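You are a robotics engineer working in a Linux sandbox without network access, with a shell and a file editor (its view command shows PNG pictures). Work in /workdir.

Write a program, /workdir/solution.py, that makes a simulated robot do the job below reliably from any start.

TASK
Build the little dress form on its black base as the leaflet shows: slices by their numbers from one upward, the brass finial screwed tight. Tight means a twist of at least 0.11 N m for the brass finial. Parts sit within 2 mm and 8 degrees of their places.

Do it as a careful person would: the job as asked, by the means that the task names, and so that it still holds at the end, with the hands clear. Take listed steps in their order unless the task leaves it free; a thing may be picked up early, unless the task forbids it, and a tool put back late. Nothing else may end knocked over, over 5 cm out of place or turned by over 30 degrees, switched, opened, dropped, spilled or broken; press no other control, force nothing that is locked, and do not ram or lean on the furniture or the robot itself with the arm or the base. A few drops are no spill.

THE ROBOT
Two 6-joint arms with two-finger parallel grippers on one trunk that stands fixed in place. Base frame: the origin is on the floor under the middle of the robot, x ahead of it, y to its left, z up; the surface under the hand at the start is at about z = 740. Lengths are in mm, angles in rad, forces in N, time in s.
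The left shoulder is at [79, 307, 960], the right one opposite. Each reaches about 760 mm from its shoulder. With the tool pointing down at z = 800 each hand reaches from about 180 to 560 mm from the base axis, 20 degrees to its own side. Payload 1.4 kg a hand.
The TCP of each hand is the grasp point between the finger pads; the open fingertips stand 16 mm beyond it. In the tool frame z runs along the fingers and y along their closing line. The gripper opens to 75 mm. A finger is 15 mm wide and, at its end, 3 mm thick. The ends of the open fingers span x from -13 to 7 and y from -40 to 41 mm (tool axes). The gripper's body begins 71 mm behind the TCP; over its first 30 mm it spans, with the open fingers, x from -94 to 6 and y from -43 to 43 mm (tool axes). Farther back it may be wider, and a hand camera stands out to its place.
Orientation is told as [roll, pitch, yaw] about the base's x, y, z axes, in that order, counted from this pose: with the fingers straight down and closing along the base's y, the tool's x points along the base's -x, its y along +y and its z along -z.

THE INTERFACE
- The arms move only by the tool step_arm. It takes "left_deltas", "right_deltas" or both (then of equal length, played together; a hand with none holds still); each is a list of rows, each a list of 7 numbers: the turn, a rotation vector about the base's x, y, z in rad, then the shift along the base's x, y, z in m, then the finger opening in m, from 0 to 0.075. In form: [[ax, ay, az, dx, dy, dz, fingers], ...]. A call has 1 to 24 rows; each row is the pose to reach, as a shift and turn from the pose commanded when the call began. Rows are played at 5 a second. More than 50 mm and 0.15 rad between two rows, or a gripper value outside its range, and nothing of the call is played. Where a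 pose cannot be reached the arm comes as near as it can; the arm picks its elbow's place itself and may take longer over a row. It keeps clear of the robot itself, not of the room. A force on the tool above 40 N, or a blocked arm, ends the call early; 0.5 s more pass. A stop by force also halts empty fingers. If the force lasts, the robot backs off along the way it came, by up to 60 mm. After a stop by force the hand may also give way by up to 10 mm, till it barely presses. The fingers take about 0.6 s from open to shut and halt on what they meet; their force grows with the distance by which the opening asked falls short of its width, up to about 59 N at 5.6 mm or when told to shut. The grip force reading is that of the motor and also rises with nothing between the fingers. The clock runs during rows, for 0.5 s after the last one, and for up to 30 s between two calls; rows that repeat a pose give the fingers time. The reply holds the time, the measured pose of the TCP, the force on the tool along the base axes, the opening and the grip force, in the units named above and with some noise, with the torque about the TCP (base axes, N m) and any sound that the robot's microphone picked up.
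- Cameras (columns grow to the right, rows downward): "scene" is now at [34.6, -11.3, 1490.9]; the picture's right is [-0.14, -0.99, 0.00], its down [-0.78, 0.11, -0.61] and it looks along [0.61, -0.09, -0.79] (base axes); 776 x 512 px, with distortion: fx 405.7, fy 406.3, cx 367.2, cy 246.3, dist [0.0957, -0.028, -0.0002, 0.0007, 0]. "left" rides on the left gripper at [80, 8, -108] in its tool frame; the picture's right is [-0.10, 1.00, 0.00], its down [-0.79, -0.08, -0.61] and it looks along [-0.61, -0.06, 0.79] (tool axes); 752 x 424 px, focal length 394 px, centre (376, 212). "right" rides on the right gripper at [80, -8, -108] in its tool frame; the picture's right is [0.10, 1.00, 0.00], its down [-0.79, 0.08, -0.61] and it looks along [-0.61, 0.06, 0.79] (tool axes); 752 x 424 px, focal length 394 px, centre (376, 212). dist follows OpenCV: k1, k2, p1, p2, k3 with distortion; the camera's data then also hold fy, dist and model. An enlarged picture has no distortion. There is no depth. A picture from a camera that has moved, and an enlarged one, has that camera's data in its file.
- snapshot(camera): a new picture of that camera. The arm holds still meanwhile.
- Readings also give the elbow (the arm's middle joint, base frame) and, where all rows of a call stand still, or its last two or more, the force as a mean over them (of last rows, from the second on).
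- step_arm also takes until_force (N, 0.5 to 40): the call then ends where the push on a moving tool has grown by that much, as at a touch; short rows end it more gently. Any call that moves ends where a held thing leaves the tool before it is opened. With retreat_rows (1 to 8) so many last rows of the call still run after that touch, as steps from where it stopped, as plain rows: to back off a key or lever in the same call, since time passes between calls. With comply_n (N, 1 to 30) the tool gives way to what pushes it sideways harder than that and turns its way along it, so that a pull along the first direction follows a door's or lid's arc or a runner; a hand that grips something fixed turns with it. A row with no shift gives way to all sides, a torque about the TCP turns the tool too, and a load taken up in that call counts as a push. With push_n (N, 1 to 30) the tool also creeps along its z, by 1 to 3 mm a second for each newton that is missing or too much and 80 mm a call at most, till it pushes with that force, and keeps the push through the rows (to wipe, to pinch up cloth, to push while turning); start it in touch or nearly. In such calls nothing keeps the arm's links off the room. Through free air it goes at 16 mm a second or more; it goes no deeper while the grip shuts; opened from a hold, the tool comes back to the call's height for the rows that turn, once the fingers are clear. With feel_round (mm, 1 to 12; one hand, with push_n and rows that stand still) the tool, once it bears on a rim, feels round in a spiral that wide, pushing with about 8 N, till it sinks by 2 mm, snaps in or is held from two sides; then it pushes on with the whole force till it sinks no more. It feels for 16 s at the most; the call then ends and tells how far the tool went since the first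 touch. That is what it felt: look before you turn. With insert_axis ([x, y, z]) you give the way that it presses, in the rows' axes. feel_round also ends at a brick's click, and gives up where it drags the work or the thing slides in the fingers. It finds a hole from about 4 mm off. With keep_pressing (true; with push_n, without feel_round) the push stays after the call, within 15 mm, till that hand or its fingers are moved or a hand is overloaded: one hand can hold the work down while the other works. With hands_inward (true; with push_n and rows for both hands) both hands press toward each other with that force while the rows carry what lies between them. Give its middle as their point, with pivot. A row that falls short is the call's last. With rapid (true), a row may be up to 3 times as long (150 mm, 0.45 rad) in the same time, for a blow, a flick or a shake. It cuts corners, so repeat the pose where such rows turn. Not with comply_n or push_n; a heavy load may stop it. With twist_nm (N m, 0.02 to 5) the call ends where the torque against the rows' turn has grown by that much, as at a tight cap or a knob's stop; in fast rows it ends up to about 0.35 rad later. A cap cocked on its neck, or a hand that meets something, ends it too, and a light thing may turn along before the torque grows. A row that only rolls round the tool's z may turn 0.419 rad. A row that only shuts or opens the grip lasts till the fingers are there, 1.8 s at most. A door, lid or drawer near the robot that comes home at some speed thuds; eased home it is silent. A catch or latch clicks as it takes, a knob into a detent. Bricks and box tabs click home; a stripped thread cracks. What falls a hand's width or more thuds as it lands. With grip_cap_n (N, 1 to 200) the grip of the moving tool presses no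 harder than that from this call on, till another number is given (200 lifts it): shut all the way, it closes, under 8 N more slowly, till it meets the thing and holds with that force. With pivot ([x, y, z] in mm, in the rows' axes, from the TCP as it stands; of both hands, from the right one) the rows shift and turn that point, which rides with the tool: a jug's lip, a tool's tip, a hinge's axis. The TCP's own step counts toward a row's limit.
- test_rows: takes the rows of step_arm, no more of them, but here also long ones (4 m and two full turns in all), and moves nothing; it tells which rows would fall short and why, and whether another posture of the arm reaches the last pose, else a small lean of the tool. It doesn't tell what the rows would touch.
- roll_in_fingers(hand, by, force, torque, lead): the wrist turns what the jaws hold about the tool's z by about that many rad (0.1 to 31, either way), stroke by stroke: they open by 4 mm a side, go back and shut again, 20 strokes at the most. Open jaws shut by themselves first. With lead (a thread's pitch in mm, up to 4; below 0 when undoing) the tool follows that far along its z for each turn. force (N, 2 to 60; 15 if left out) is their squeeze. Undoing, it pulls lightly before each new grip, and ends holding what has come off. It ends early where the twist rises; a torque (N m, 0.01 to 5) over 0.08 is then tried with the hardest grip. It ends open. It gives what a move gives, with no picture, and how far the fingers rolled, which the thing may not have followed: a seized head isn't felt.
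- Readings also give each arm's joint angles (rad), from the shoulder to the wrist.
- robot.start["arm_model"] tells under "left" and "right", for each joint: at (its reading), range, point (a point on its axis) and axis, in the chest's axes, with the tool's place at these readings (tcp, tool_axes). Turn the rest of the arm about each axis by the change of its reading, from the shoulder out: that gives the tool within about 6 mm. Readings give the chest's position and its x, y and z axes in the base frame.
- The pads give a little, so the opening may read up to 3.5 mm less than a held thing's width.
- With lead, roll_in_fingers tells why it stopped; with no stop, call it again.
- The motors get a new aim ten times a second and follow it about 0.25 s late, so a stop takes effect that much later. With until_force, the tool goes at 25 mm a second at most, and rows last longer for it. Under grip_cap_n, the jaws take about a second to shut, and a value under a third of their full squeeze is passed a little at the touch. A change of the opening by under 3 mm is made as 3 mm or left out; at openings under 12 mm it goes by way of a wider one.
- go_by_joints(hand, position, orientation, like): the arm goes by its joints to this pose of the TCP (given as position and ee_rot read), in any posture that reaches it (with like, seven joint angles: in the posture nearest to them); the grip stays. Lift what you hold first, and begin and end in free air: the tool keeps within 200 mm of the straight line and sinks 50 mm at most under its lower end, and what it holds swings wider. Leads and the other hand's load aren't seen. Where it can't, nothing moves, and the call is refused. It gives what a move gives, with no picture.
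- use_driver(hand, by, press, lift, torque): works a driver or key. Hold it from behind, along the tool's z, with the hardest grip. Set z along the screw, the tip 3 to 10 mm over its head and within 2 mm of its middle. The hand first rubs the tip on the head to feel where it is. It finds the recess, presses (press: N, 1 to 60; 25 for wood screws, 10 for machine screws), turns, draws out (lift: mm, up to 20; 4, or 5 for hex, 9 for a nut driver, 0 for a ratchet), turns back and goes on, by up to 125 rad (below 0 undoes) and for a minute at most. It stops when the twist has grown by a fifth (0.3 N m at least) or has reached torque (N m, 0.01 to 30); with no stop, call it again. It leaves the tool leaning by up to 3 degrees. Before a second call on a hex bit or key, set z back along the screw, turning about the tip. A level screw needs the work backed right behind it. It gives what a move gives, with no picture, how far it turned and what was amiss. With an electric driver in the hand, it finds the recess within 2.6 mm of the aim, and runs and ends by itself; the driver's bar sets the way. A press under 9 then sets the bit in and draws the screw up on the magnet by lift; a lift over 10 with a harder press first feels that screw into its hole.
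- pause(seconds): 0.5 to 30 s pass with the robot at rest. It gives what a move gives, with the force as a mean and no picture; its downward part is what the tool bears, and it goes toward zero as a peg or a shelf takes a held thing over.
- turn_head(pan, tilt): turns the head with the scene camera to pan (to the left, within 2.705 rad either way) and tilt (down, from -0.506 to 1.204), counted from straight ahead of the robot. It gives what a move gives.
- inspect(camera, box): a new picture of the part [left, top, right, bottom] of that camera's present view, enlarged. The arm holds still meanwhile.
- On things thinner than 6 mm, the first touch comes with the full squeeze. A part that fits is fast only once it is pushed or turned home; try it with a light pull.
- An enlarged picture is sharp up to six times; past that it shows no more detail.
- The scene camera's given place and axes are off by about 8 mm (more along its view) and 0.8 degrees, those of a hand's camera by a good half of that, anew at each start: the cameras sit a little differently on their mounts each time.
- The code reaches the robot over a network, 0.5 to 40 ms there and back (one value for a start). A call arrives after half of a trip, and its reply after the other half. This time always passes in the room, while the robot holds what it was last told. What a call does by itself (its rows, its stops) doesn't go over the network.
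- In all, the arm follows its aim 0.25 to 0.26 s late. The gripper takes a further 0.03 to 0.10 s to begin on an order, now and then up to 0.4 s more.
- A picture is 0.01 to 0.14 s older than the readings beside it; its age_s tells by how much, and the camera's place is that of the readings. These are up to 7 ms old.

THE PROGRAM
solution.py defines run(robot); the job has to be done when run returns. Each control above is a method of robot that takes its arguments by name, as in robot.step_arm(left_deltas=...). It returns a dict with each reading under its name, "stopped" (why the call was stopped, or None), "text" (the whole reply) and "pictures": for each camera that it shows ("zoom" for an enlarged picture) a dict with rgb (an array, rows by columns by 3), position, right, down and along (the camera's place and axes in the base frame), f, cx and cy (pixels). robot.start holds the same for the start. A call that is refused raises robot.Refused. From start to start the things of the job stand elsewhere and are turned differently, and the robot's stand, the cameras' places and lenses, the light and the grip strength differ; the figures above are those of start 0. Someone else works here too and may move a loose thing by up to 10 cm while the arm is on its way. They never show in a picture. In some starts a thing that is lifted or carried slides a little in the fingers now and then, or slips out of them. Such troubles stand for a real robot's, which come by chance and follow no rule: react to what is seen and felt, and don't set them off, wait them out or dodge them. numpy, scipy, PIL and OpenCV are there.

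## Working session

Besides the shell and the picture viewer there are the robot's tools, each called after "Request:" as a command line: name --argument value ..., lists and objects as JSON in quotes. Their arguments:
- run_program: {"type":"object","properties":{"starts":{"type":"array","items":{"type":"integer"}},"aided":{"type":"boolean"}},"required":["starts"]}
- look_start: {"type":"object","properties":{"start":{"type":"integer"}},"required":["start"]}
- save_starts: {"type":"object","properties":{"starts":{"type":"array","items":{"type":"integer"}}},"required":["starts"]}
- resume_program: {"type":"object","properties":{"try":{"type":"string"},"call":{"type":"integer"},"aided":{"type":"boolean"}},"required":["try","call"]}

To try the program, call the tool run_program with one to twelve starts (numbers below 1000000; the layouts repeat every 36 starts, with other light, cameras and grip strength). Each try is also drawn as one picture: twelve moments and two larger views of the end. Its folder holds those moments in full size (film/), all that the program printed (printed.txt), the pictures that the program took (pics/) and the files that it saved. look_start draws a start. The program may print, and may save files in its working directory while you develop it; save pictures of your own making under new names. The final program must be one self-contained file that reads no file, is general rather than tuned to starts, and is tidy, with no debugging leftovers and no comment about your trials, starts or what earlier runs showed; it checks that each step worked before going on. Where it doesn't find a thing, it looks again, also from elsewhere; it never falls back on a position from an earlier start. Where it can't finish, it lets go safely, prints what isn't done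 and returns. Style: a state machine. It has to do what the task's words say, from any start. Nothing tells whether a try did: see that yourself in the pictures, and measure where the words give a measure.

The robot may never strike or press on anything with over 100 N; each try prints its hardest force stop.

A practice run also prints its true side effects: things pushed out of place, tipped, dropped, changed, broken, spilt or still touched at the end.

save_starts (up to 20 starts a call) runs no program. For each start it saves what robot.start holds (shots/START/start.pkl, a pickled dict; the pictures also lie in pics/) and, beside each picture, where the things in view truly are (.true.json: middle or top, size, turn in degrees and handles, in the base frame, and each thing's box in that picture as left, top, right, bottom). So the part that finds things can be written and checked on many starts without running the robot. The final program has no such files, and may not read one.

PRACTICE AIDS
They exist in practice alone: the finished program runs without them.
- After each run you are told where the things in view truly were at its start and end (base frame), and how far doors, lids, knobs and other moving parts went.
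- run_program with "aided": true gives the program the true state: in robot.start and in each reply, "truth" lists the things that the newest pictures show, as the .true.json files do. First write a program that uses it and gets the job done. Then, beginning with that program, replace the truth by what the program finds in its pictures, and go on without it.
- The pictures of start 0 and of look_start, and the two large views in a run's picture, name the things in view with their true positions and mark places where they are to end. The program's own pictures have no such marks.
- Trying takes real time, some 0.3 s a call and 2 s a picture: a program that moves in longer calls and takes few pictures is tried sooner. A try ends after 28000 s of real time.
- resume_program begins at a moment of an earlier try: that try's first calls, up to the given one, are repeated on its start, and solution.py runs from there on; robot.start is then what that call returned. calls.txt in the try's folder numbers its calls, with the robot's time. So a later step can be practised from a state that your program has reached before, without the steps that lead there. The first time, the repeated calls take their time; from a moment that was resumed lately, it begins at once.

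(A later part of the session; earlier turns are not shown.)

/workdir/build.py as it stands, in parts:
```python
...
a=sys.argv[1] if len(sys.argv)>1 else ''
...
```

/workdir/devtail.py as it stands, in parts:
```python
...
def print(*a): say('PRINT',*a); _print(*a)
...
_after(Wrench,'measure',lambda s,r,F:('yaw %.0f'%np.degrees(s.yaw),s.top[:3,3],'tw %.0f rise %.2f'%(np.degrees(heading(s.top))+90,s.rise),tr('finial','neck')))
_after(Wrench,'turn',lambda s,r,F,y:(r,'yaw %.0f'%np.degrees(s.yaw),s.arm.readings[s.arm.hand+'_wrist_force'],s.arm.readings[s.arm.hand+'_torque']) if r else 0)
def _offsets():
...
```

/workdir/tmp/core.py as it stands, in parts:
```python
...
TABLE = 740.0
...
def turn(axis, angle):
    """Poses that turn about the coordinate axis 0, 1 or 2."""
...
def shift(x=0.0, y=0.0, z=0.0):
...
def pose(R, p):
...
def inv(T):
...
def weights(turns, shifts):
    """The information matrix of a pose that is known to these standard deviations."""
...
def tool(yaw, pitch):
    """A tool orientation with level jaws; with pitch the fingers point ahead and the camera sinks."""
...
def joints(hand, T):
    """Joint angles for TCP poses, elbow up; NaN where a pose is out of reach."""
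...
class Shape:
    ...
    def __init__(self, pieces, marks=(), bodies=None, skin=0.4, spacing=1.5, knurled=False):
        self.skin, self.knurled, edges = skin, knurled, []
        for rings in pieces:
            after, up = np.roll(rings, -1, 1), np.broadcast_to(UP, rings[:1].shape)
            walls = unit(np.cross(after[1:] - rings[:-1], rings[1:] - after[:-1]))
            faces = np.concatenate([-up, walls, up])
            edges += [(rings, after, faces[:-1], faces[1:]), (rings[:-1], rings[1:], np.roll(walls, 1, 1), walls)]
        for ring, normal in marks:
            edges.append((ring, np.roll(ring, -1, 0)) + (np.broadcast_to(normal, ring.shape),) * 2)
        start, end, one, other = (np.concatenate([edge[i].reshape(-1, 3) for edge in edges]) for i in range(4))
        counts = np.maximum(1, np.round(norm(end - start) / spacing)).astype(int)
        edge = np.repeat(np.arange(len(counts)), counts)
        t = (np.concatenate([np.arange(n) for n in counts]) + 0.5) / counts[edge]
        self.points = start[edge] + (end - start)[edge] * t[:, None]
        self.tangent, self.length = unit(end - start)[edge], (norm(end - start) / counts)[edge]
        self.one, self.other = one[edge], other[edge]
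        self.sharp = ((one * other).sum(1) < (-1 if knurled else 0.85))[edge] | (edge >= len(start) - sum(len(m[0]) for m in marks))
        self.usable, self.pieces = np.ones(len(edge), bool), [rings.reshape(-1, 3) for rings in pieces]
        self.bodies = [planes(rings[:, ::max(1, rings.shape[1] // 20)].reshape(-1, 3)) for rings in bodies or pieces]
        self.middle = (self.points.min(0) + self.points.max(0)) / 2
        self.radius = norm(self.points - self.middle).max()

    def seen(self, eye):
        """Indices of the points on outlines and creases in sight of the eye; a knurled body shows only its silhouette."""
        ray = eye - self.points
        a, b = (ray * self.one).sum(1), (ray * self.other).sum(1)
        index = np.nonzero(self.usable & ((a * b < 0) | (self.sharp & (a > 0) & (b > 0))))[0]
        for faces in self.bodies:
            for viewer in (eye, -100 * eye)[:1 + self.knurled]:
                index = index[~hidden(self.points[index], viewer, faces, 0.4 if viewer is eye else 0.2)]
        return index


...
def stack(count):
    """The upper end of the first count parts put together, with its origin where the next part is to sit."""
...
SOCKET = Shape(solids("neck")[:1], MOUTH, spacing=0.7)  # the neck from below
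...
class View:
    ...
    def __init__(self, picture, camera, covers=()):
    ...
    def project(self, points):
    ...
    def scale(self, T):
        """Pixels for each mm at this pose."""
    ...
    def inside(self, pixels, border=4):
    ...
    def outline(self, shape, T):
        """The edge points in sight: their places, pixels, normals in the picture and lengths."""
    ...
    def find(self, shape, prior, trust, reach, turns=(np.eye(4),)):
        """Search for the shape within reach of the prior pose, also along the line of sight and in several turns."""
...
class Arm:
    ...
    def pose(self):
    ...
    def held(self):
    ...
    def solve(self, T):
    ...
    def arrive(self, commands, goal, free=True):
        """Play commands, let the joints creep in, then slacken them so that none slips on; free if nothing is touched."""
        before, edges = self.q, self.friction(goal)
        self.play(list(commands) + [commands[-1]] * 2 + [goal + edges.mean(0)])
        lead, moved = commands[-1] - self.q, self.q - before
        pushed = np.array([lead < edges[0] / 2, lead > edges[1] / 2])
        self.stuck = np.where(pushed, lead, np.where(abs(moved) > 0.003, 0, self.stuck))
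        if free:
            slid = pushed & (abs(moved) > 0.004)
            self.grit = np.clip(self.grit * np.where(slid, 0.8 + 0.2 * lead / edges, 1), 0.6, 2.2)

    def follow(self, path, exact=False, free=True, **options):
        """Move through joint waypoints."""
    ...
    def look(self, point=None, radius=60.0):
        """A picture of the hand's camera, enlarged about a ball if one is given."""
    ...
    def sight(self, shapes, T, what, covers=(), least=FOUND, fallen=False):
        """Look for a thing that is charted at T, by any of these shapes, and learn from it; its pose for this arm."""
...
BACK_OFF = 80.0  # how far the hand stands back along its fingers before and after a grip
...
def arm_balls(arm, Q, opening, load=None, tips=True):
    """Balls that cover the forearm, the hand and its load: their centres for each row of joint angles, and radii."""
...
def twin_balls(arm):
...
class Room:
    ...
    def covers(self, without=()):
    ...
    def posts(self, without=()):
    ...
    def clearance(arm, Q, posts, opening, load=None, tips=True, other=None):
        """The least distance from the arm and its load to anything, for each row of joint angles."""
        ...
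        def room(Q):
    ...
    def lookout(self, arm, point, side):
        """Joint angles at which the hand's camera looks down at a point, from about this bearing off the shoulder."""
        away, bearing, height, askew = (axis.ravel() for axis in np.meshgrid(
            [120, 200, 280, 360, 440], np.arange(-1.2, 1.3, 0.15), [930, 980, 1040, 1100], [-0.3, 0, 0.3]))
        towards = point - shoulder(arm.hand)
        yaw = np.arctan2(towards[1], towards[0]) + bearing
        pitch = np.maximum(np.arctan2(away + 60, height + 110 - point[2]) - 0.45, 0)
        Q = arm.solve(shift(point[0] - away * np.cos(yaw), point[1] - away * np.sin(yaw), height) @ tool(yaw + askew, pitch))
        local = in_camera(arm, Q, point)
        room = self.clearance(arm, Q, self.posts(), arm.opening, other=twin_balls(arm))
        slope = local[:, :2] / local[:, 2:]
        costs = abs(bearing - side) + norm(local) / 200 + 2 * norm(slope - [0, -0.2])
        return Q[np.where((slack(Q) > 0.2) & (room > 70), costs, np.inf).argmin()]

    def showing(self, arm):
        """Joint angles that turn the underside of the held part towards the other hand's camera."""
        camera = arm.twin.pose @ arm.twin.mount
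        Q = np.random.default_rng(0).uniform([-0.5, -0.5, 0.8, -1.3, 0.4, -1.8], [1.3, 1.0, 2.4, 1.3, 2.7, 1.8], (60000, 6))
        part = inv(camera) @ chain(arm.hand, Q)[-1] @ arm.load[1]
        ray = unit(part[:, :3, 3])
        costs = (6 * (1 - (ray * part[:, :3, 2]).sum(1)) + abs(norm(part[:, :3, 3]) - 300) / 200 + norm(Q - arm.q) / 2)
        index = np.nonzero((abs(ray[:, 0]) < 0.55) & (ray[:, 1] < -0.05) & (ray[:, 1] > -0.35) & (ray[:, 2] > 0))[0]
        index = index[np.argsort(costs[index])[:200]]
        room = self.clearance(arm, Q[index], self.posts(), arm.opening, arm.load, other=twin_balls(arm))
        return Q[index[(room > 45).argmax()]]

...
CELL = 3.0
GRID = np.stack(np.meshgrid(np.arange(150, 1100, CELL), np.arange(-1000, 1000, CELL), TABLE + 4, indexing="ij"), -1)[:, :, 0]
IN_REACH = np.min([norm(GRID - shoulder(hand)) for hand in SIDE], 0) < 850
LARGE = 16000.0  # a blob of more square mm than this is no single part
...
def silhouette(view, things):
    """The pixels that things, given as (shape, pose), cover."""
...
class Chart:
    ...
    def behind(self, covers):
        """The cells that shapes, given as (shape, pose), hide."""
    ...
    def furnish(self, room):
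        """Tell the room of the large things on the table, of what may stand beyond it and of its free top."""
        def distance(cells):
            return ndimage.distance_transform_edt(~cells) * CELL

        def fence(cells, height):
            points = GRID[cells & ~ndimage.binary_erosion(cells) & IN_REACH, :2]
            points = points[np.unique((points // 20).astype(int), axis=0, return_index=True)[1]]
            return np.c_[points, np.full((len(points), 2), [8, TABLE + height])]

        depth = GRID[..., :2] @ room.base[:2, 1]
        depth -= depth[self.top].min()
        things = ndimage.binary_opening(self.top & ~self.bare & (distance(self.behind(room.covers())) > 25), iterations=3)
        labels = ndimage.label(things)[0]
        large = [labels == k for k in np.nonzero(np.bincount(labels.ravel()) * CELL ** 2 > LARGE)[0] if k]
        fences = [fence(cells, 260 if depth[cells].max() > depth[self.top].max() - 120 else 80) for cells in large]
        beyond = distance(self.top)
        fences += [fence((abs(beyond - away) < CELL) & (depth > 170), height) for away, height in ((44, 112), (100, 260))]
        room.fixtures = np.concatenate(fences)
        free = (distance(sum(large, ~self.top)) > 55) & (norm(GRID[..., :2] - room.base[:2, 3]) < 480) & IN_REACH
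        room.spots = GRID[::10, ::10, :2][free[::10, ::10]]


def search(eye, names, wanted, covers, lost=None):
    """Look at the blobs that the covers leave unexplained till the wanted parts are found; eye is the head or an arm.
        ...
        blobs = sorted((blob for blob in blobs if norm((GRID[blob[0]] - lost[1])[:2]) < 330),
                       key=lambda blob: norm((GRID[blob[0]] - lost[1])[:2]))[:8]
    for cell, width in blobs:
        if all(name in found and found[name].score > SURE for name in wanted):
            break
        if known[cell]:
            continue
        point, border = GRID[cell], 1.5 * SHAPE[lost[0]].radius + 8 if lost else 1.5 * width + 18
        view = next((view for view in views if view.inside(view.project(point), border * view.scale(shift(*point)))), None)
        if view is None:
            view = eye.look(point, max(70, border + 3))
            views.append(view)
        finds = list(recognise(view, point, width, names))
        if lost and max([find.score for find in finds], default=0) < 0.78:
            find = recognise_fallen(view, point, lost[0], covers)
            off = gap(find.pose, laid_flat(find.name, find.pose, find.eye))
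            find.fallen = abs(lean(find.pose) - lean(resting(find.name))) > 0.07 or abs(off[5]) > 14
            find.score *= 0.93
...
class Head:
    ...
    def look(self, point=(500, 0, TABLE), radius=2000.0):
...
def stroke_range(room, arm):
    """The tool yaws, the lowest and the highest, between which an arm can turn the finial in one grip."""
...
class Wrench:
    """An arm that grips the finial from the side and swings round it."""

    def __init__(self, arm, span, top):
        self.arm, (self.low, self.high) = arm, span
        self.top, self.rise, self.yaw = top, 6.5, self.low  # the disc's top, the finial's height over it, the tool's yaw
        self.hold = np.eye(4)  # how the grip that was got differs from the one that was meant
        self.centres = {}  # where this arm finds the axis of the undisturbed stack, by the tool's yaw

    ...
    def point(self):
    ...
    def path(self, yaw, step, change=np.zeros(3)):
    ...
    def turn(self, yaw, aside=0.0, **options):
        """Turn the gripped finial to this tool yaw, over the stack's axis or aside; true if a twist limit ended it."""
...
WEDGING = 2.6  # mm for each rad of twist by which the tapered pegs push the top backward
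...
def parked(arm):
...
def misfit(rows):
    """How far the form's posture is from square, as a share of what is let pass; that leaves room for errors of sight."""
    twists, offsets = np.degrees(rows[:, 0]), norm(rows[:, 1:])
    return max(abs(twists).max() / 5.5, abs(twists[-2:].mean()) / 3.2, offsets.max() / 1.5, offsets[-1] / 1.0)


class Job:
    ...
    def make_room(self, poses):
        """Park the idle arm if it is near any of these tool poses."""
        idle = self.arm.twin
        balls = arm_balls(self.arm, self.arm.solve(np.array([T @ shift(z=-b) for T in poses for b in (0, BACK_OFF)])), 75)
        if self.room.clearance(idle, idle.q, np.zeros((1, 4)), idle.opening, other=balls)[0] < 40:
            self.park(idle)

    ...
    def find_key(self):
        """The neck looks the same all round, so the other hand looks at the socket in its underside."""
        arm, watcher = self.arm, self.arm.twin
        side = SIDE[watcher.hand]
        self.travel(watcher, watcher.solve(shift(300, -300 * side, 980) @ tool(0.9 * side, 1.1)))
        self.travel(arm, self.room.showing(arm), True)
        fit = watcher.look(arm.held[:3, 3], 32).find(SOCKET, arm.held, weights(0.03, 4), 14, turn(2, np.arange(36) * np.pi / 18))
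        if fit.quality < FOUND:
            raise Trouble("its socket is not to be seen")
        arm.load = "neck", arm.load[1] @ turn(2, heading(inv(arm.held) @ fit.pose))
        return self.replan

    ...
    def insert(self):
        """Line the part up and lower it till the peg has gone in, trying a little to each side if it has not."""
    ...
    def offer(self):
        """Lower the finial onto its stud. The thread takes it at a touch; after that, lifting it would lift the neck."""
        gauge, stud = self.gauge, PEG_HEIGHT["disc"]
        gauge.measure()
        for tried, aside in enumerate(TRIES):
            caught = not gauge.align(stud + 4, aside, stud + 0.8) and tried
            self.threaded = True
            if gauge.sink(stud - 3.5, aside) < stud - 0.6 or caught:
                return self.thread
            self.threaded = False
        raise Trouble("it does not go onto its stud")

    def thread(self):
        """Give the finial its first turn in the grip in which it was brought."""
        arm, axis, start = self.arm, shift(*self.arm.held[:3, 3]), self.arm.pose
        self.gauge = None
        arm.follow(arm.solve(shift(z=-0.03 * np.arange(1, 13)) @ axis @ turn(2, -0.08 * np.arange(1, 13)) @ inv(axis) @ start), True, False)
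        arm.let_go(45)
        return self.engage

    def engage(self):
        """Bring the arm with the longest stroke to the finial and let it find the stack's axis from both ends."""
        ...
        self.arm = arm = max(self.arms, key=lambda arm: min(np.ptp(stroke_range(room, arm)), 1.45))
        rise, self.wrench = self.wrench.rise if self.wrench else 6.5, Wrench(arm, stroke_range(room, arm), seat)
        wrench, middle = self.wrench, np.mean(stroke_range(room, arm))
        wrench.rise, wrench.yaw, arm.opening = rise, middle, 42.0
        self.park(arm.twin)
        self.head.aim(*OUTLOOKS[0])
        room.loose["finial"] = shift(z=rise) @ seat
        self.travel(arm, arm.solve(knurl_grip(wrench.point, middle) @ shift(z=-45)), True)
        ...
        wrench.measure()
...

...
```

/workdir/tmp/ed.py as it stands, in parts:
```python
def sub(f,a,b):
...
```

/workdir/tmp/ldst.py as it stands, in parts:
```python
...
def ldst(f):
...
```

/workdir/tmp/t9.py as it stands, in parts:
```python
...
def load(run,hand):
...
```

```bash
cd /workdir && python3 - <<'E'
import sys; sys.path.insert(0,'tmp')
from ed import *
f='src/b_shapes.py'
sub(f,'''        self.sharp = ((one * other).sum(1) < (-1 if knurled else 0.85))[edge] | (edge >= len(start) - sum(len(m[0]) for m in marks))
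''','''        marked = edge >= len(start) - sum(len(ring) for ring, _ in marks)
        self.sharp = ((one * other).sum(1) < (-1 if knurled else 0.85))[edge] | marked
''')
sub(f,"Indices of the points on outlines and creases in sight of the eye; a knurled body shows only its silhouette.","Indices of the points on outlines and creases that the eye sees; a knurled body shows only its outline.")
f='src/d_arm.py'
sub(f,"Play commands, let the joints creep in, then slacken them so that none slips on; free if nothing is touched.","Play commands, let the joints creep in, then slacken them so that none slips on; free if out of touch.")
f='src/e_plan.py'
sub(f,'''        Q = arm.solve(shift(point[0] - away * np.cos(yaw), point[1] - away * np.sin(yaw), height) @ tool(yaw + askew, pitch))
''','''        spots = shift(point[0] - away * np.cos(yaw), point[1] - away * np.sin(yaw), height)
        Q = arm.solve(spots @ tool(yaw + askew, pitch))
''')
sub(f,'''        Q = np.random.default_rng(0).uniform([-0.5, -0.5, 0.8, -1.3, 0.4, -1.8], [1.3, 1.0, 2.4, 1.3, 2.7, 1.8], (60000, 6))
''','''        low, high = [-0.5, -0.5, 0.8, -1.3, 0.4, -1.8], [1.3, 1.0, 2.4, 1.3, 2.7, 1.8]
        Q = np.random.default_rng(0).uniform(low, high, (60000, 6))
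''')
f='src/g_survey.py'
sub(f,'''GRID = np.stack(np.meshgrid(np.arange(150, 1100, CELL), np.arange(-1000, 1000, CELL), TABLE + 4, indexing="ij"), -1)[:, :, 0]
''','''GRID = np.insert(np.moveaxis(np.mgrid[150:1100:CELL, -1000:1000:CELL], 0, -1), 2, TABLE + 4, -1)
''')
sub(f,'''        things = ndimage.binary_opening(self.top & ~self.bare & (distance(self.behind(room.covers())) > 25), iterations=3)
        labels = ndimage.label(things)[0]
''','''        things = self.top & ~self.bare & (distance(self.behind(room.covers())) > 25)
        labels = ndimage.label(ndimage.binary_opening(things, iterations=3))[0]
''')
sub(f,'''        fences += [fence((abs(beyond - away) < CELL) & (depth > 170), height) for away, height in ((44, 112), (100, 260))]
''','''        for away, height in ((44, 112), (100, 260)):
            fences.append(fence((abs(beyond - away) < CELL) & (depth > 170), height))
''')
sub(f,'''        view = next((view for view in views if view.inside(view.project(point), border * view.scale(shift(*point)))), None)
''','''        fitting = (view for view in views if view.inside(view.project(point), border * view.scale(shift(*point))))
        view = next(fitting, None)
''')
f='src/h_wrench.py'
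sub(f,'''        self.top, self.rise, self.yaw = top, 6.5, self.low  # the disc's top, the finial's height over it, the tool's yaw
''','''        self.top, self.rise = top, rise  # the disc's top and the finial's height over it
        self.yaw = (self.low + self.high) / 2  # of the tool
''')
sub(f,"def __init__(self, arm, span, top):","def __init__(self, arm, span, top, rise):")
f='src/i_job.py'
sub(f,"How far the form's posture is from square, as a share of what is let pass; that leaves room for errors of sight.","How far the form's posture is from square, as a share of limits that leave room for errors of sight.")
sub(f,'''        balls = arm_balls(self.arm, self.arm.solve(np.array([T @ shift(z=-b) for T in poses for b in (0, BACK_OFF)])), 75)
''','''        Q = self.arm.solve(np.array([T @ shift(z=-back) for T in poses for back in (0, BACK_OFF)]))
        balls = arm_balls(self.arm, Q, 75)
''')
sub(f,'''        fit = watcher.look(arm.held[:3, 3], 32).find(SOCKET, arm.held, weights(0.03, 4), 14, turn(2, np.arange(36) * np.pi / 18))
''','''        view = watcher.look(arm.held[:3, 3], 32)
        fit = view.find(SOCKET, arm.held, weights(0.03, 4), 14, turn(2, np.radians(np.arange(0, 360, 10))))
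''')
sub(f,"Lower the finial onto its stud. The thread takes it at a touch; after that, lifting it would lift the neck.","Lower the finial onto its stud. The thread takes it at a touch; from then on it would lift the neck.")
sub(f,'''        arm, axis, start = self.arm, shift(*self.arm.held[:3, 3]), self.arm.pose
        self.gauge = None
        arm.follow(arm.solve(shift(z=-0.03 * np.arange(1, 13)) @ axis @ turn(2, -0.08 * np.arange(1, 13)) @ inv(axis) @ start), True, False)
''','''        arm, axis, steps = self.arm, shift(*self.arm.held[:3, 3]), np.arange(1, 13)
        self.gauge = None
        screwing = shift(z=-0.03 * steps) @ axis @ turn(2, -0.08 * steps) @ inv(axis)
        arm.follow(arm.solve(screwing @ arm.pose), True, False)
''')
sub(f,'''        rise, self.wrench = self.wrench.rise if self.wrench else 6.5, Wrench(arm, stroke_range(room, arm), seat)
        wrench, middle = self.wrench, np.mean(stroke_range(room, arm))
        wrench.rise, wrench.yaw, arm.opening = rise, middle, 42.0
''','''        self.wrench = wrench = Wrench(arm, stroke_range(room, arm), seat, self.wrench.rise if self.wrench else 6.5)
        middle, arm.opening = wrench.yaw, 42.0
''')
sub(f,'''room.loose["finial"] = shift(z=rise) @ seat''','''room.loose["finial"] = shift(z=wrench.rise) @ seat''')
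E
python3 build.py core; awk 'length>120 {print FILENAME": "FNR": "length}' src/*.py; cd tmp; python3 -c "
from core import *
G=np.stack(np.meshgrid(np.arange(150, 1100, CELL), np.arange(-1000, 1000, CELL), TABLE + 4, indexing='ij'), -1)[:, :, 0]
print(G.shape,GRID.shape,abs(G-GRID).max())"; cd ..; python3 build.py
```

```text
(317, 667, 3) (317, 667, 3) 0.0
```

Request:
run_program --starts '[1,2,3,7]' --aided true

```text
start 1: the program ran to its end; ended at 985 s after 695 calls; force stops 0; side effects: none; picture: runs/043_start1/film.png
truly, at the start (base frame, mm): bun foot middle [434.0, 351.0, 754.0], turned -99.0 degrees; turned stem middle [337.0, -196.0, 762.0], turned -139.0 degrees; hem plate middle [609.0, -120.0, 751.0], turned -153.0 degrees; form slice middle [449.0, -292.0, 753.0], turned -94.0 degrees; form slice middle [358.0, 37.0, 753.0], turned 164.0 degrees; form slice middle [348.0, -302.0, 753.0], turned 155.0 degrees; form slice middle [550.0, 315.0, 753.0], turned -74.0 degrees; form slice middle [478.0, -116.0, 753.0], turned -149.0 degrees; form slice middle [385.0, 213.0, 753.0], turned -121.0 degrees; form slice middle [538.0, -286.0, 753.0], turned 9.0 degrees; form slice middle [494.0, 143.0, 753.0], turned 154.0 degrees; form slice middle [361.0, -86.0, 753.0], turned -30.0 degrees; shoulder piece middle [404.0, 505.0, 753.0], turned 144.0 degrees; form neck middle [451.0, -394.0, 757.0], turned 136.0 degrees; neck disc middle [352.0, 128.0, 744.0], turned 140.0 degrees; brass finial middle [582.0, -391.0, 750.0], turned -150.0 degrees
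truly, at the end (base frame, mm): bun foot middle [495.0, 10.0, 773.0], turned -91.0 degrees; hem plate middle [495.0, 10.0, 822.0], turned -91.0 degrees; form slice middle [497.0, 10.0, 856.0], turned -90.0 degrees; form slice middle [497.0, 11.0, 892.0], turned -88.0 degrees; form slice middle [496.0, 11.0, 910.0], turned -89.0 degrees; form slice middle [495.0, 11.0, 928.0], turned -90.0 degrees; form slice middle [492.0, 11.0, 946.0], turned -89.0 degrees; form slice middle [492.0, 11.0, 964.0], turned -90.0 degrees; form slice middle [494.0, 11.0, 982.0], turned -90.0 degrees; shoulder piece middle [498.0, 11.0, 1000.0], turned -90.0 degrees; form neck middle [367.0, 227.0, 757.0], turned -153.0 degrees; neck disc middle [352.0, 128.0, 744.0], turned 140.0 degrees; brass finial middle [582.0, -391.0, 750.0], turned -150.0 degrees; form base middle [495.0, 10.0, 755.0], turned -90.0 degrees
hem: the hem is not where it was last seen
neck: no free way for the right arm
neck: no free way for the right arm
neck: no free way for the right arm
neck: no free way for the right arm
neck: no free way for the right arm
neck: no free way for the right arm
neck: no free way for the right arm
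neck: no free way for the right arm
neck: no free way for the right arm
neck: no free way for the right arm
neck: no free way for the right arm
Not done, for they are not put on: neck, disc, finial
neck: no free way for the right arm

start 2: the program ran to its end; ended at 1537 s after 1068 calls; force stops 0; side effects: df finial is still touched; picture: runs/043_start2/film.png
truly, at the start (base frame, mm): bun foot middle [361.0, 236.0, 754.0], turned -44.0 degrees; turned stem middle [592.0, -92.0, 762.0], turned 20.0 degrees; hem plate middle [648.0, 212.0, 751.0], turned -69.0 degrees; form slice middle [428.0, -241.0, 753.0], turned 75.0 degrees; form slice middle [375.0, 126.0, 753.0], turned -74.0 degrees; form slice middle [307.0, -256.0, 753.0], turned -84.0 degrees; form slice middle [567.0, 330.0, 753.0], turned -109.0 degrees; form slice middle [513.0, -118.0, 753.0], turned 8.0 degrees; form slice middle [505.0, 169.0, 753.0], turned -112.0 degrees; form slice middle [629.0, -274.0, 753.0], turned -118.0 degrees; form slice middle [637.0, 90.0, 753.0], turned 55.0 degrees; form slice middle [383.0, -121.0, 753.0], turned 61.0 degrees; shoulder piece middle [453.0, 490.0, 753.0], turned -90.0 degrees; form neck middle [576.0, -186.0, 757.0], turned -143.0 degrees; neck disc middle [393.0, 425.0, 744.0], turned -148.0 degrees; brass finial middle [562.0, -408.0, 750.0], turned 151.0 degrees
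truly, at the end (base frame, mm): bun foot middle [495.0, 10.0, 773.0], turned -89.0 degrees; turned stem middle [495.0, 10.0, 799.0], turned -86.0 degrees; hem plate middle [496.0, 10.0, 823.0], turned -83.0 degrees; form slice middle [497.0, 10.0, 838.0], turned -83.0 degrees; form slice middle [498.0, 10.0, 856.0], turned -83.0 degrees; form slice middle [498.0, 11.0, 874.0], turned -80.0 degrees; form slice middle [498.0, 11.0, 892.0], turned -77.0 degrees; form slice middle [497.0, 10.0, 910.0], turned -74.0 degrees; form slice middle [496.0, 10.0, 928.0], turned -71.0 degrees; form slice middle [494.0, 9.0, 946.0], turned -68.0 degrees; form slice middle [494.0, 9.0, 964.0], turned -65.0 degrees; form slice middle [496.0, 10.0, 982.0], turned -62.0 degrees; shoulder piece middle [499.0, 11.0, 1000.0], turned -58.0 degrees; form neck middle [499.0, 11.0, 1021.0], turned -55.0 degrees; neck disc middle [499.0, 12.0, 1027.0], turned -164.0 degrees; brass finial middle [499.0, 11.0, 1045.0], turned 163.0 degrees
CRASH :
  File "solution.py", line 2205, in run
    else: _run(robot)
          ~~~~^^^^^^^
  File "solution.py", line 2091, in run
    job.run(job.begin)
    ~~~~~~~^^^^^^^^^^^
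  File "solution.py", line 1710, in run
    state = state()
  File "solution.py", line 2191, in g
    try: return fn(s)
                ~~^^^
  File "solution.py", line 2036, in straighten
    wrench.turn(start + swing - twist, WEDGING * abs(swing) * self.room.base[:3, 1], exact=swing == 0)
    ~~~~~~~~~~~^^^^^^^^^^^^^^^^^^^^^^^^^^^^^^^^^^^^^^^^^^^^^^^^^^^^^^^^^^^^^^^^^^^^^^^^^^^^^^^^^^^^^^^
  File "solution.py", line 2141, in g
    t=log(s,r,FITS[n:],*a)
TypeError: <lambda>() takes 4 positional arguments but 5 were given

start 3: the program ran to its end; ended at 1600 s after 1136 calls; force stops 0; side effects: df finial is still touched; picture: runs/043_start3/film.png
truly, at the start (base frame, mm): bun foot middle [538.0, 435.0, 754.0], turned 115.0 degrees; turned stem middle [678.0, -170.0, 762.0], turned 158.0 degrees; hem plate middle [682.0, -22.0, 751.0], turned 33.0 degrees; form slice middle [530.0, -294.0, 753.0], turned 143.0 degrees; form slice middle [420.0, 2.0, 753.0], turned -68.0 degrees; form slice middle [414.0, -262.0, 753.0], turned -5.0 degrees; form slice middle [653.0, 269.0, 753.0], turned 128.0 degrees; form slice middle [542.0, -184.0, 753.0], turned 117.0 degrees; form slice middle [506.0, 183.0, 753.0], turned 163.0 degrees; form slice middle [698.0, -265.0, 753.0], turned -29.0 degrees; form slice middle [513.0, 91.0, 753.0], turned -93.0 degrees; form slice middle [415.0, -158.0, 753.0], turned 107.0 degrees; shoulder piece middle [450.0, 319.0, 753.0], turned 91.0 degrees; form neck middle [413.0, -356.0, 757.0], turned -85.0 degrees; neck disc middle [447.0, 449.0, 744.0], turned 125.0 degrees; brass finial middle [432.0, -434.0, 750.0], turned -3.0 degrees
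truly, at the end (base frame, mm): bun foot middle [545.0, -40.0, 773.0], turned -87.0 degrees; turned stem middle [545.0, -40.0, 799.0], turned -85.0 degrees; hem plate middle [545.0, -41.0, 822.0], turned -82.0 degrees; form slice middle [547.0, -40.0, 838.0], turned -81.0 degrees; form slice middle [548.0, -40.0, 856.0], turned -81.0 degrees; form slice middle [548.0, -40.0, 874.0], turned -78.0 degrees; form slice middle [547.0, -40.0, 892.0], turned -75.0 degrees; form slice middle [546.0, -41.0, 910.0], turned -72.0 degrees; form slice middle [546.0, -41.0, 928.0], turned -69.0 degrees; form slice middle [543.0, -42.0, 946.0], turned -66.0 degrees; form slice middle [544.0, -42.0, 964.0], turned -63.0 degrees; form slice middle [545.0, -42.0, 982.0], turned -60.0 degrees; shoulder piece middle [548.0, -40.0, 1000.0], turned -56.0 degrees; form neck middle [547.0, -41.0, 1021.0], turned -53.0 degrees; neck disc middle [548.0, -41.0, 1027.0], turned 110.0 degrees; brass finial middle [547.0, -41.0, 1045.0], turned 155.0 degrees
CRASH :
  File "solution.py", line 2205, in run
    else: _run(robot)
          ~~~~^^^^^^^
  File "solution.py", line 2091, in run
    job.run(job.begin)
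    ~~~~~~~^^^^^^^^^^^
  File "solution.py", line 1710, in run
    state = state()
  File "solution.py", line 2191, in g
    try: return fn(s)
                ~~^^^
  File "solution.py", line 2036, in straighten
    wrench.turn(start + swing - twist, WEDGING * abs(swing) * self.room.base[:3, 1], exact=swing == 0)
    ~~~~~~~~~~~^^^^^^^^^^^^^^^^^^^^^^^^^^^^^^^^^^^^^^^^^^^^^^^^^^^^^^^^^^^^^^^^^^^^^^^^^^^^^^^^^^^^^^^
  File "solution.py", line 2141, in g
    t=log(s,r,FITS[n:],*a)
TypeError: <lambda>() takes 4 positional arguments but 5 were given

start 7: the program ran to its end; ended at 1502 s after 1002 calls; force stops 1, the hardest at 40 N; side effects: df finial is still touched; picture: runs/043_start7/film.png
truly, at the start (base frame, mm): bun foot middle [305.0, 188.0, 754.0], turned 4.0 degrees; turned stem middle [457.0, -360.0, 762.0], turned -98.0 degrees; hem plate middle [516.0, -184.0, 751.0], turned 100.0 degrees; form slice middle [354.0, -450.0, 753.0], turned -136.0 degrees; form slice middle [263.0, -41.0, 753.0], turned -9.0 degrees; form slice middle [264.0, -339.0, 753.0], turned -177.0 degrees; form slice middle [599.0, 151.0, 753.0], turned 169.0 degrees; form slice middle [391.0, -204.0, 753.0], turned 178.0 degrees; form slice middle [497.0, 180.0, 753.0], turned -88.0 degrees; form slice middle [506.0, 37.0, 753.0], turned -130.0 degrees; form slice middle [263.0, -177.0, 753.0], turned 48.0 degrees; shoulder piece middle [268.0, 343.0, 753.0], turned 119.0 degrees; form neck middle [234.0, -479.0, 757.0], turned -168.0 degrees; neck disc middle [412.0, 123.0, 744.0], turned 177.0 degrees; brass finial middle [522.0, -481.0, 750.0], turned 165.0 degrees; form base middle [395.0, -90.0, 755.0], turned -90.0 degrees
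truly, at the end (base frame, mm): bun foot middle [395.0, -90.0, 773.0], turned -87.0 degrees; hem plate middle [395.0, -91.0, 822.0], turned -81.0 degrees; form slice middle [397.0, -91.0, 838.0], turned -82.0 degrees; form slice middle [398.0, -91.0, 856.0], turned -82.0 degrees; form slice middle [398.0, -91.0, 874.0], turned -79.0 degrees; form slice middle [398.0, -91.0, 892.0], turned -76.0 degrees; form slice middle [396.0, -92.0, 910.0], turned -73.0 degrees; form slice middle [396.0, -92.0, 928.0], turned -70.0 degrees; form slice middle [393.0, -93.0, 946.0], turned -67.0 degrees; form slice middle [394.0, -93.0, 964.0], turned -64.0 degrees; form slice middle [396.0, -93.0, 982.0], turned -61.0 degrees; shoulder piece middle [399.0, -91.0, 1000.0], turned -57.0 degrees; form neck middle [398.0, -92.0, 1021.0], turned -54.0 degrees; neck disc middle [399.0, -92.0, 1027.0], turned -145.0 degrees; brass finial middle [398.0, -92.0, 1045.0], turned 160.0 degrees; folded yellow t-shirt middle [395.0, 583.0, 771.0], turned -89.0 degrees
shoulder: stopped in row 1 (left hand): the force on the tool passed its limit at 40 N (the readings are from after the stop); the commanded pose is now the measured one
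finial: the fingers do not get to it
CRASH :
  File "solution.py", line 2205, in run
    else: _run(robot)
          ~~~~^^^^^^^
  File "solution.py", line 2091, in run
    job.run(job.begin)
    ~~~~~~~^^^^^^^^^^^
  File "solution.py", line 1710, in run
    state = state()
  File "solution.py", line 2191, in g
    try: return fn(s)
                ~~^^^
  File "solution.py", line 2036, in straighten
    wrench.turn(start + swing - twist, WEDGING * abs(swing) * self.room.base[:3, 1], exact=swing == 0)
    ~~~~~~~~~~~^^^^^^^^^^^^^^^^^^^^^^^^^^^^^^^^^^^^^^^^^^^^^^^^^^^^^^^^^^^^^^^^^^^^^^^^^^^^^^^^^^^^^^^
  File "solution.py", line 2141, in g
    t=log(s,r,FITS[n:],*a)
TypeError: <lambda>() takes 4 positional arguments but 5 were given
```

```bash
cd /workdir; sed -i "s/_after(Wrench,'turn',lambda s,r,F,y:/_after(Wrench,'turn',lambda s,r,F,*y:/" devtail.py; sed -n '/pick neck/,$p' runs/043_start1/dev.txt | cut -c1-170 | head -40; echo; grep -n -B14 -A16 "TEXT.*40 N" runs/043_start7/dev.txt | cut -c1-190; ls runs/043_start1/st_*neck*
```

```text
659|309|797 == pick neck right [30. 40.] False 0.3 tilt 0 [ 450. -386.]
661|310|802  sight 90 r neck [-0.1  0.  -0.1] [ 0.3 -2.4  0. ]
663|311|803  sight 78 r neck [-0.   0.1 -0. ] [1.  0.6 0.4]
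669|312|810  grip 29.4 30.0 0.73
671|313|812  inhand 67 70 [-0.2  1.   0.2] [-0.1 -0.3 -0.2]
671|313|812 -- find_key
675|314|824 -- put_down neck right [-109.   41.] False 0.2 tilt 0 [360. 230.]
677|315|831  inhand 80 78 [-0.3  0.1  0. ] [-0.   0.   0.1]
683|316|837 PRINT neck: no free way for the right arm
683|316|837 -- recover
685|316|852 PRINT neck: no free way for the right arm
685|316|852 -- recover
686|316|865 PRINT neck: no free way for the right arm
686|316|865 -- recover
687|316|877 PRINT neck: no free way for the right arm
687|316|877 -- recover
688|316|890 PRINT neck: no free way for the right arm
688|316|890 -- recover
689|316|904 PRINT neck: no free way for the right arm
689|316|904 -- recover
690|316|918 PRINT neck: no free way for the right arm
690|316|918 -- recover
691|316|931 PRINT neck: no free way for the right arm
691|316|931 -- recover
692|316|945 PRINT neck: no free way for the right arm
692|316|945 -- recover
693|316|958 PRINT neck: no free way for the right arm
693|316|958 -- recover
694|316|972 PRINT neck: no free way for the right arm
694|316|972 -- give_up
694|316|972 PRINT Not done, for they are not put on: neck, disc, finial
695|316|985 PRINT neck: no free way for the right arm
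695|316|985 real 1043 cpu 273

184-466|231|604  inhand 87 85 [ 0.  -0.1 -0.2] [-0.2 -0.7  0.1]
185-466|231|604 -- carry slice 9 right [70. 28.] True 0.7 tilt 0 [393. -91.]
186-469|232|618  sight 71 l stack [0.3 0.  0. ] [ 0.7 -0.  -0.2]
187-470|233|618  inhand 81 82 [-0.1  0.   0.3] [ 0.  -0.1  0.1]
188-471|234|618  sight 58 r stack [-0.1  0.1  1.1] [-1.2  0.  -0.4]
189-474|236|620  measure 83 63 79 75 [ 0.2 -0.1 -0.1] [-2.6  0.6 21.7] dv [ 1.1 -0.5 -1.4]
190-477|238|621  measure 81 59 83 69 [-0.  -0.  -0.1] [-0.2 -1.1 12.1] dv [ 0.5 -0.9 -0.4]
191-480|240|623  measure 81 59 82 67 [ 0.3 -0.2 -0.7] [ 0.1 -0.3 12.2] dv [ 0.8 -1.  -0.5]
192-483|242|625  measure 80 67 down [ 0.7 -0.2  2.3]
193-486|244|627  measure 76 64 down [ 0.5  0.3 -0. ]
194-489|245|629  released 82 [ 0.2 -0.3 -0.8] [ 0.5  1.  -0.2] slice 9[395 -90 982] y-90 t0
195-489|245|629 == pick shoulder left [180.  34.] False 2.6 tilt 0 [267. 343.]
196-491|246|633  sight 84 l shoulder [ 0.3 -0.1  0.4] [-0.4  1.2  0.8]
197-493|247|634  sight 81 l shoulder [-0.  0. -0.] [-0.8 -1.1  0.2]
198:498|248|640 TEXT stopped in row 1 (left hand): the force on the tool passed its limit at 40 N (the readings are from after the stop); the commanded pose is now the measured one
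199-499|248|641  x grip
200-499|248|641 PRINT shoulder: stopped in row 1 (left hand): the force on the tool passed its limit at 40 N (the readings are from after the stop); the commanded pose is now the measured on
201-499|248|641 -- recover
202-501|248|644 -- survey
203-509|251|660  search head sr:71[268. 344.]
204-509|251|660 == pick shoulder left [180.  34.] False 3.0 tilt 0 [268. 344.]
205-511|252|672  sight 83 l shoulder [ 0.1 -0.1 -0.2] [ 0.1 -0.8  0.7]
206-513|253|674  sight 82 l shoulder [-0.  -0.  -0.1] [-0.  -0.6  0. ]
207-518|254|680  grip 10.8 12.0 0.8
208-520|255|681  inhand 24 76 [ 0.3 -0.1  0.1] [ 0.4  0.8 -1.4]
209-520|255|681 -- put_down shoulder left [180.  34.] False 3.0 tilt 0 [330. 350.]
210-523|256|689  inhand 78 77 [ 0.1  0.  -0.2] [0.1 0.1 0. ]
211-529|257|696 == pick shoulder left [70. 40.] True 0.0 tilt 0 [329. 350.]
212-532|258|704  sight 87 l shoulder [-0.1 -0.   0.3] [-2.7  1.7 -0.2]
213-534|259|705  sight 88 l shoulder [-0.1 -0.1 -0. ] [-1.2 -0.1 -0.2]
214-539|260|712  grip 20.2 21.5 0.84
runs/043_start1/st_659_neck_choose.pkl
runs/043_start1/st_671_neck_find_key.pkl
runs/043_start1/st_683_neck_choose.pkl
runs/043_start1/st_683_neck_recover.pkl
runs/043_start1/st_685_neck_choose.pkl
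runs/043_start1/st_685_neck_recover.pkl
runs/043_start1/st_686_neck_choose.pkl
runs/043_start1/st_686_neck_recover.pkl
runs/043_start1/st_687_neck_choose.pkl
runs/043_start1/st_687_neck_recover.pkl
runs/043_start1/st_688_neck_choose.pkl
runs/043_start1/st_688_neck_recover.pkl
runs/043_start1/st_689_neck_choose.pkl
runs/043_start1/st_689_neck_recover.pkl
runs/043_start1/st_690_neck_choose.pkl
runs/043_start1/st_690_neck_recover.pkl
runs/043_start1/st_691_neck_choose.pkl
runs/043_start1/st_691_neck_recover.pkl
runs/043_start1/st_692_neck_choose.pkl
runs/043_start1/st_692_neck_recover.pkl
runs/043_start1/st_693_neck_choose.pkl
runs/043_start1/st_693_neck_recover.pkl
runs/043_start1/st_694_neck_choose.pkl
```

```bash
cd /workdir && for s in 2 3 7; do echo == $s; sed -n '/-- engage/,$p' runs/043_start$s/dev.txt | grep -v " grip " | cut -c1-130 | awk 'NR<7 || /--|PRINT|TEXT|turn|crown|posture| x /' | head -32; done
```

```text
== 2
893|395|1121 -- engage
899|397|1136  measure 63 70 yaw 36 [ 485.7   20.5 1030.8] tw -19 rise 6.29 neck[ 496   13 1021] y-109 t0 finial[ 496   13 1051] y9
902|398|1139  measure 62 78 yaw 36 [ 484.8   22.3 1030.5] tw -19 rise 6.18 neck[ 496   13 1021] y-109 t0 finial[ 496   13 1051] y9
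904|399|1142  measure 57 66 yaw -12 [ 485.5   23.2 1030.8] tw -19 rise 6.58 neck[ 496   13 1021] y-109 t0 finial[ 496   13 1051] y
906|400|1147  measure 71 54 yaw 84 [ 486.9   22.1 1030.9] tw -17 rise 6.65 neck[ 496   13 1021] y-109 t0 finial[ 496   13 1051] y9
906|400|1147 -- screw
1045|423|1495 -- tighten
1051|424|1512 TEXT stopped in row 16 (right hand): the torque grew by the amount asked; the commanded pose is now the measured one
1051|424|1512  turn True yaw 20 [1.3, 1.9, 2.1] [-0.07, 0.03, 0.11]
1052|425|1512  crown 33 -64
1054|425|1516 -- straighten
1059|428|1520  posture 51 51 65 87 82 mis 11.14 tw [-18 -24 -29 -35 -37] w [0.7 1.6] t [2.4 2.7] s5:96,12,-23 s7:96,12,-29 s9:98,1
    try: return fn(s)
    wrench.turn(start + swing - twist, WEDGING * abs(swing) * self.room.base[:3, 1], exact=swing == 0)
    try: return fn(s)
    wrench.turn(start + swing - twist, WEDGING * abs(swing) * self.room.base[:3, 1], exact=swing == 0)
1068|429|1537 PRINT CRASH :
    try: return fn(s)
    wrench.turn(start + swing - twist, WEDGING * abs(swing) * self.room.base[:3, 1], exact=swing == 0)
== 3
952|408|1180 -- engage
958|410|1195  measure 62 61 yaw 27 [ 548.6  -36.1 1031.3] tw -18 rise 6.30 neck[ 544  -37 1021] y-109 t0 finial[ 544  -37 1051] y8
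961|411|1198  measure 55 78 yaw 27 [ 548.8  -36.5 1031.6] tw -18 rise 6.12 neck[ 544  -37 1021] y-109 t0 finial[ 544  -37 1051] y8
963|412|1201  measure 59 76 yaw -15 [ 549.1  -35.  1031.2] tw -19 rise 6.18 neck[ 544  -37 1021] y-109 t0 finial[ 544  -37 1051] y
965|413|1206  measure 73 63 yaw 69 [ 551.3  -37.3 1031. ] tw -19 rise 6.65 neck[ 544  -37 1021] y-109 t0 finial[ 544  -37 1051] y8
965|413|1206 -- screw
1108|438|1544 -- tighten
1118|440|1574 TEXT stopped in row 15 (right hand): the torque grew by the amount asked; the commanded pose is now the measured one
1118|440|1574  turn True yaw 9 [1.8, 1.9, 1.5] [-0.1, 0.09, 0.08]
1119|441|1574  crown 45 -64
1121|441|1577 -- straighten
1126|444|1581  posture 47 46 64 89 88 mis 11.35 tw [-18 -23 -29 -35 -37] w [1.  1.4] t [2.  2.1] s5:46,62,-23 s7:46,62,-29 s9:48,6
    try: return fn(s)
    wrench.turn(start + swing - twist, WEDGING * abs(swing) * self.room.base[:3, 1], exact=swing == 0)
    try: return fn(s)
    wrench.turn(start + swing - twist, WEDGING * abs(swing) * self.room.base[:3, 1], exact=swing == 0)
1136|445|1600 PRINT CRASH :
    try: return fn(s)
    wrench.turn(start + swing - twist, WEDGING * abs(swing) * self.room.base[:3, 1], exact=swing == 0)
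== 7
685|331|900 -- engage
690|333|911  measure 66 64 yaw 32 [ 392.2  -90.1 1031.4] tw -21 rise 6.33 neck[ 397  -87 1021] y-112 t0 finial[ 397  -87 1051] y97
693|334|915  measure 59 69 yaw 32 [ 392.   -88.9 1031.2] tw -21 rise 6.33 neck[ 397  -87 1021] y-112 t0 finial[ 397  -87 1051] y97
695|335|918  measure 59 76 yaw -23 [ 392.   -86.8 1031.7] tw -20 rise 6.19 neck[ 397  -87 1021] y-112 t0 finial[ 397  -87 1051] y9
698|336|925  measure 72 73 yaw 86 [ 393.7  -89.3 1031.5] tw -19 rise 6.56 neck[ 397  -87 1021] y-112 t0 finial[ 397  -87 1051] y97
698|336|925 -- screw
859|357|1277 -- tighten
865|358|1293 TEXT stopped in row 18 (right hand): the torque grew by the amount asked; the commanded pose is now the measured one
865|358|1293  turn True yaw 18 [2.5, 4.2, 3.3] [-0.07, 0.04, 0.13]
866|359|1293  x crown 27
935|365|1408 TEXT stopped in row 18 (right hand): the torque grew by the amount asked; the commanded pose is now the measured one
935|365|1408  turn True yaw 14 [1.1, 2.2, 2.8] [-0.04, 0.02, 0.1]
936|366|1408  crown 33 -66
938|366|1412 -- straighten
943|369|1417  posture 42 47 52 82 88 mis 11.89 tw [-17 -22 -30 -36 -40] w [1.6 1.6] t [3.1 1.3] s5:96,11,-24 s7:96,12,-30 s9:97,12
974|372|1459 PRINT finial: the fingers do not get to it
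974|372|1459 -- recover
976|372|1461 -- engage
987|377|1479 -- straighten
992|380|1482  posture 42 43 62 86 87 mis 11.02 tw [-16 -21 -27 -34 -37] w [1.6 1.7] t [2.4 1.8] s5:96,12,-22 s7:96,12,-28 s9:98,12
    try: return fn(s)
    wrench.turn(start + swing - twist, WEDGING * abs(swing) * self.room.base[:3, 1], exact=swing == 0)
    try: return fn(s)
    wrench.turn(start + swing - twist, WEDGING * abs(swing) * self.room.base[:3, 1], exact=swing == 0)
1002|381|1502 PRINT CRASH :
    try: return fn(s)
    wrench.turn(start + swing - twist, WEDGING * abs(swing) * self.room.base[:3, 1], exact=swing == 0)
```

```bash
cd /workdir && python3 build.py core; cat tmp/ldst.py; cat tmp/t8.py; cd tmp; cat > t19.py <<'E'
from ldst import *
np.set_printoptions(precision=2,suppress=True,linewidth=220)
L,F=pickle.load(open('/workdir/runs/043_start7/log.pkl','rb'))
for e in L:
    if 493<=e['n']<=499 or 515<=e['n']<=519:
        r=e['r']; print(e['n'],e['name'],len(e['args'].get('left_deltas',[])),r.get('left_position'),r.get('left_wrist_force'),r.get('left_opening'),np.array(r.get('left_joint angles',0)))
job=ldst('/workdir/runs/043_start1/st_683_neck_choose.pkl'); room=job.room; a=job.arms[0]
print(a.q,a.pose[:3,3],'twin',a.twin.q,a.twin.pose[:3,3]); print(room.loose.keys(), room.base[:3,3])
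goal=joints('right',parked(a)); print(goal)
print(room.clearance(a,[a.q,goal],room.posts(),a.opening,other=twin_balls(a)),room.clearance(a,[a.q,goal],room.posts(),a.opening))
E
python3 t19.py
```

```text
import pickle,sys,glob,numpy as np
exec(open('/workdir/tmp/core.py').read())
def ldst(f):
    u=pickle.Unpickler(open(f,'rb')); u.persistent_load=lambda k: None if k=='robot' else globals()[k]; return u.load()
def states(run): return sorted(glob.glob(f'/workdir/runs/{run}*/st_*.pkl'),key=lambda f:int(f.split('st_')[-1].split('_')[0]))
from ldst import *
np.set_printoptions(precision=1,suppress=True,linewidth=220)
run=sys.argv[1]; hand=sys.argv[2]
L,F=pickle.load(open(f'/workdir/runs/{run}/log.pkl','rb'))
C=None; out=[]
for e in L:
    r=e['r']; a=e['args']
    if e['name']=='go_by_joints' and a['hand']==hand:
        ro,pi,ya=a['orientation']; C=shift(*a['position'])@turn(2,ya)@turn(1,pi)@turn(0,ro)@DOWN; rows=[C]
    elif e['name']=='step_arm' and hand+'_deltas' in a:
        rows=[nudge(C,np.array(d[:6])*[1,1,1,1000,1000,1000]) for d in a[hand+'_deltas']]; C=rows[-1]
    else: continue
    ro,pi,ya=r[hand+'_ee_rot']; P=shift(*r[hand+'_position'])@turn(2,ya)@turn(1,pi)@turn(0,ro)@DOWN
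    out.append(dict(n=e['n'],name=e['name'],rows=joints(hand,np.array(rows)),qp=joints(hand,P),qj=np.array(r[hand+'_joint angles']),stopped=r['stopped'],text=r['text'],P=P))
if __name__=='__main__':
  print(L[0]['r'].get('chest position'),L[0]['r'].get('chest axes'))
  for a,b in zip(sys.argv[3::2],sys.argv[4::2]):
    last=None
    for o in out:
        if int(a)<=o['n']<=int(b):
            q=np.delete(o['qj'],2); I=lambda v:np.nan_to_num(v*1000).round().astype(int)
            print(o['n'],len(o['rows']),'moved',I(q-last) if last is not None else '','push-lead',I(o['rows'][-2 if len(o['rows'])>1 else -1]-q),'end',I(o['rows'][-1]-q),'qp-qj',I(o['qp']-q),'j3',o['qj'][2]); last=q
    print(last)
493 inspect 0 None None None 0
494 step_arm 7 [262.8, 346.8, 778.5] [-2.1, -0.1, 0.4] 30.0 [-0.53  0.13  0.    2.65  0.36  0.94 -1.6 ]
495 inspect 0 None None None 0
496 step_arm 4 [267.0, 349.0, 778.9] [0.1, 1.0, -0.3] 30.0 [-0.53  0.13  0.    2.65  0.34  0.94 -1.6 ]
497 step_arm 4 [268.3, 351.2, 778.2] [-0.1, -2.0, 2.0] 30.0 [-0.53  0.14  0.    2.64  0.34  0.94 -1.61]
498 step_arm 2 [268.4, 350.7, 778.6] [0.0, 0.2, -0.4] 25.9 [-0.53  0.14  0.    2.64  0.34  0.94 -1.61]
499 go_by_joints 0 [268.4, 350.7, 778.6] [-0.9, 0.3, 0.3] 25.9 [-0.53  0.14  0.    2.64  0.34  0.94 -1.61]
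515 inspect 0 None None None 0
516 step_arm 4 [268.2, 349.6, 778.5] [0.4, -2.4, 0.2] 29.8 [-0.53  0.14  0.    2.64  0.34  0.94 -1.61]
517 step_arm 4 [267.8, 350.6, 778.0] [0.3, -0.5, -0.6] 29.8 [-0.53  0.14  0.    2.64  0.34  0.95 -1.6 ]
518 step_arm 2 [270.1, 351.4, 779.8] [-0.2, -0.2, 0.2] 10.8 [-0.53  0.14  0.    2.63  0.34  0.95 -1.6 ]
519 step_arm 3 [272.9, 351.5, 814.9] [-0.4, -0.9, -3.5] 10.8 [-0.52 -0.    0.    2.58  0.53  0.95 -1.6 ]
[ 0.88  0.95  1.13  0.53  1.04 -0.77] [371.84 176.89 825.89] twin [-0.49 -0.38  2.36  0.85  0.52 -1.16] [300.29 300.28 980.32]
dict_keys(['disc', 'finial', 'neck']) [492.52  18.33 740.  ]
[-0.99  0.03  1.78  1.23  1.56 -0.09]
[37.05 87.05] [37.05 87.05]
```

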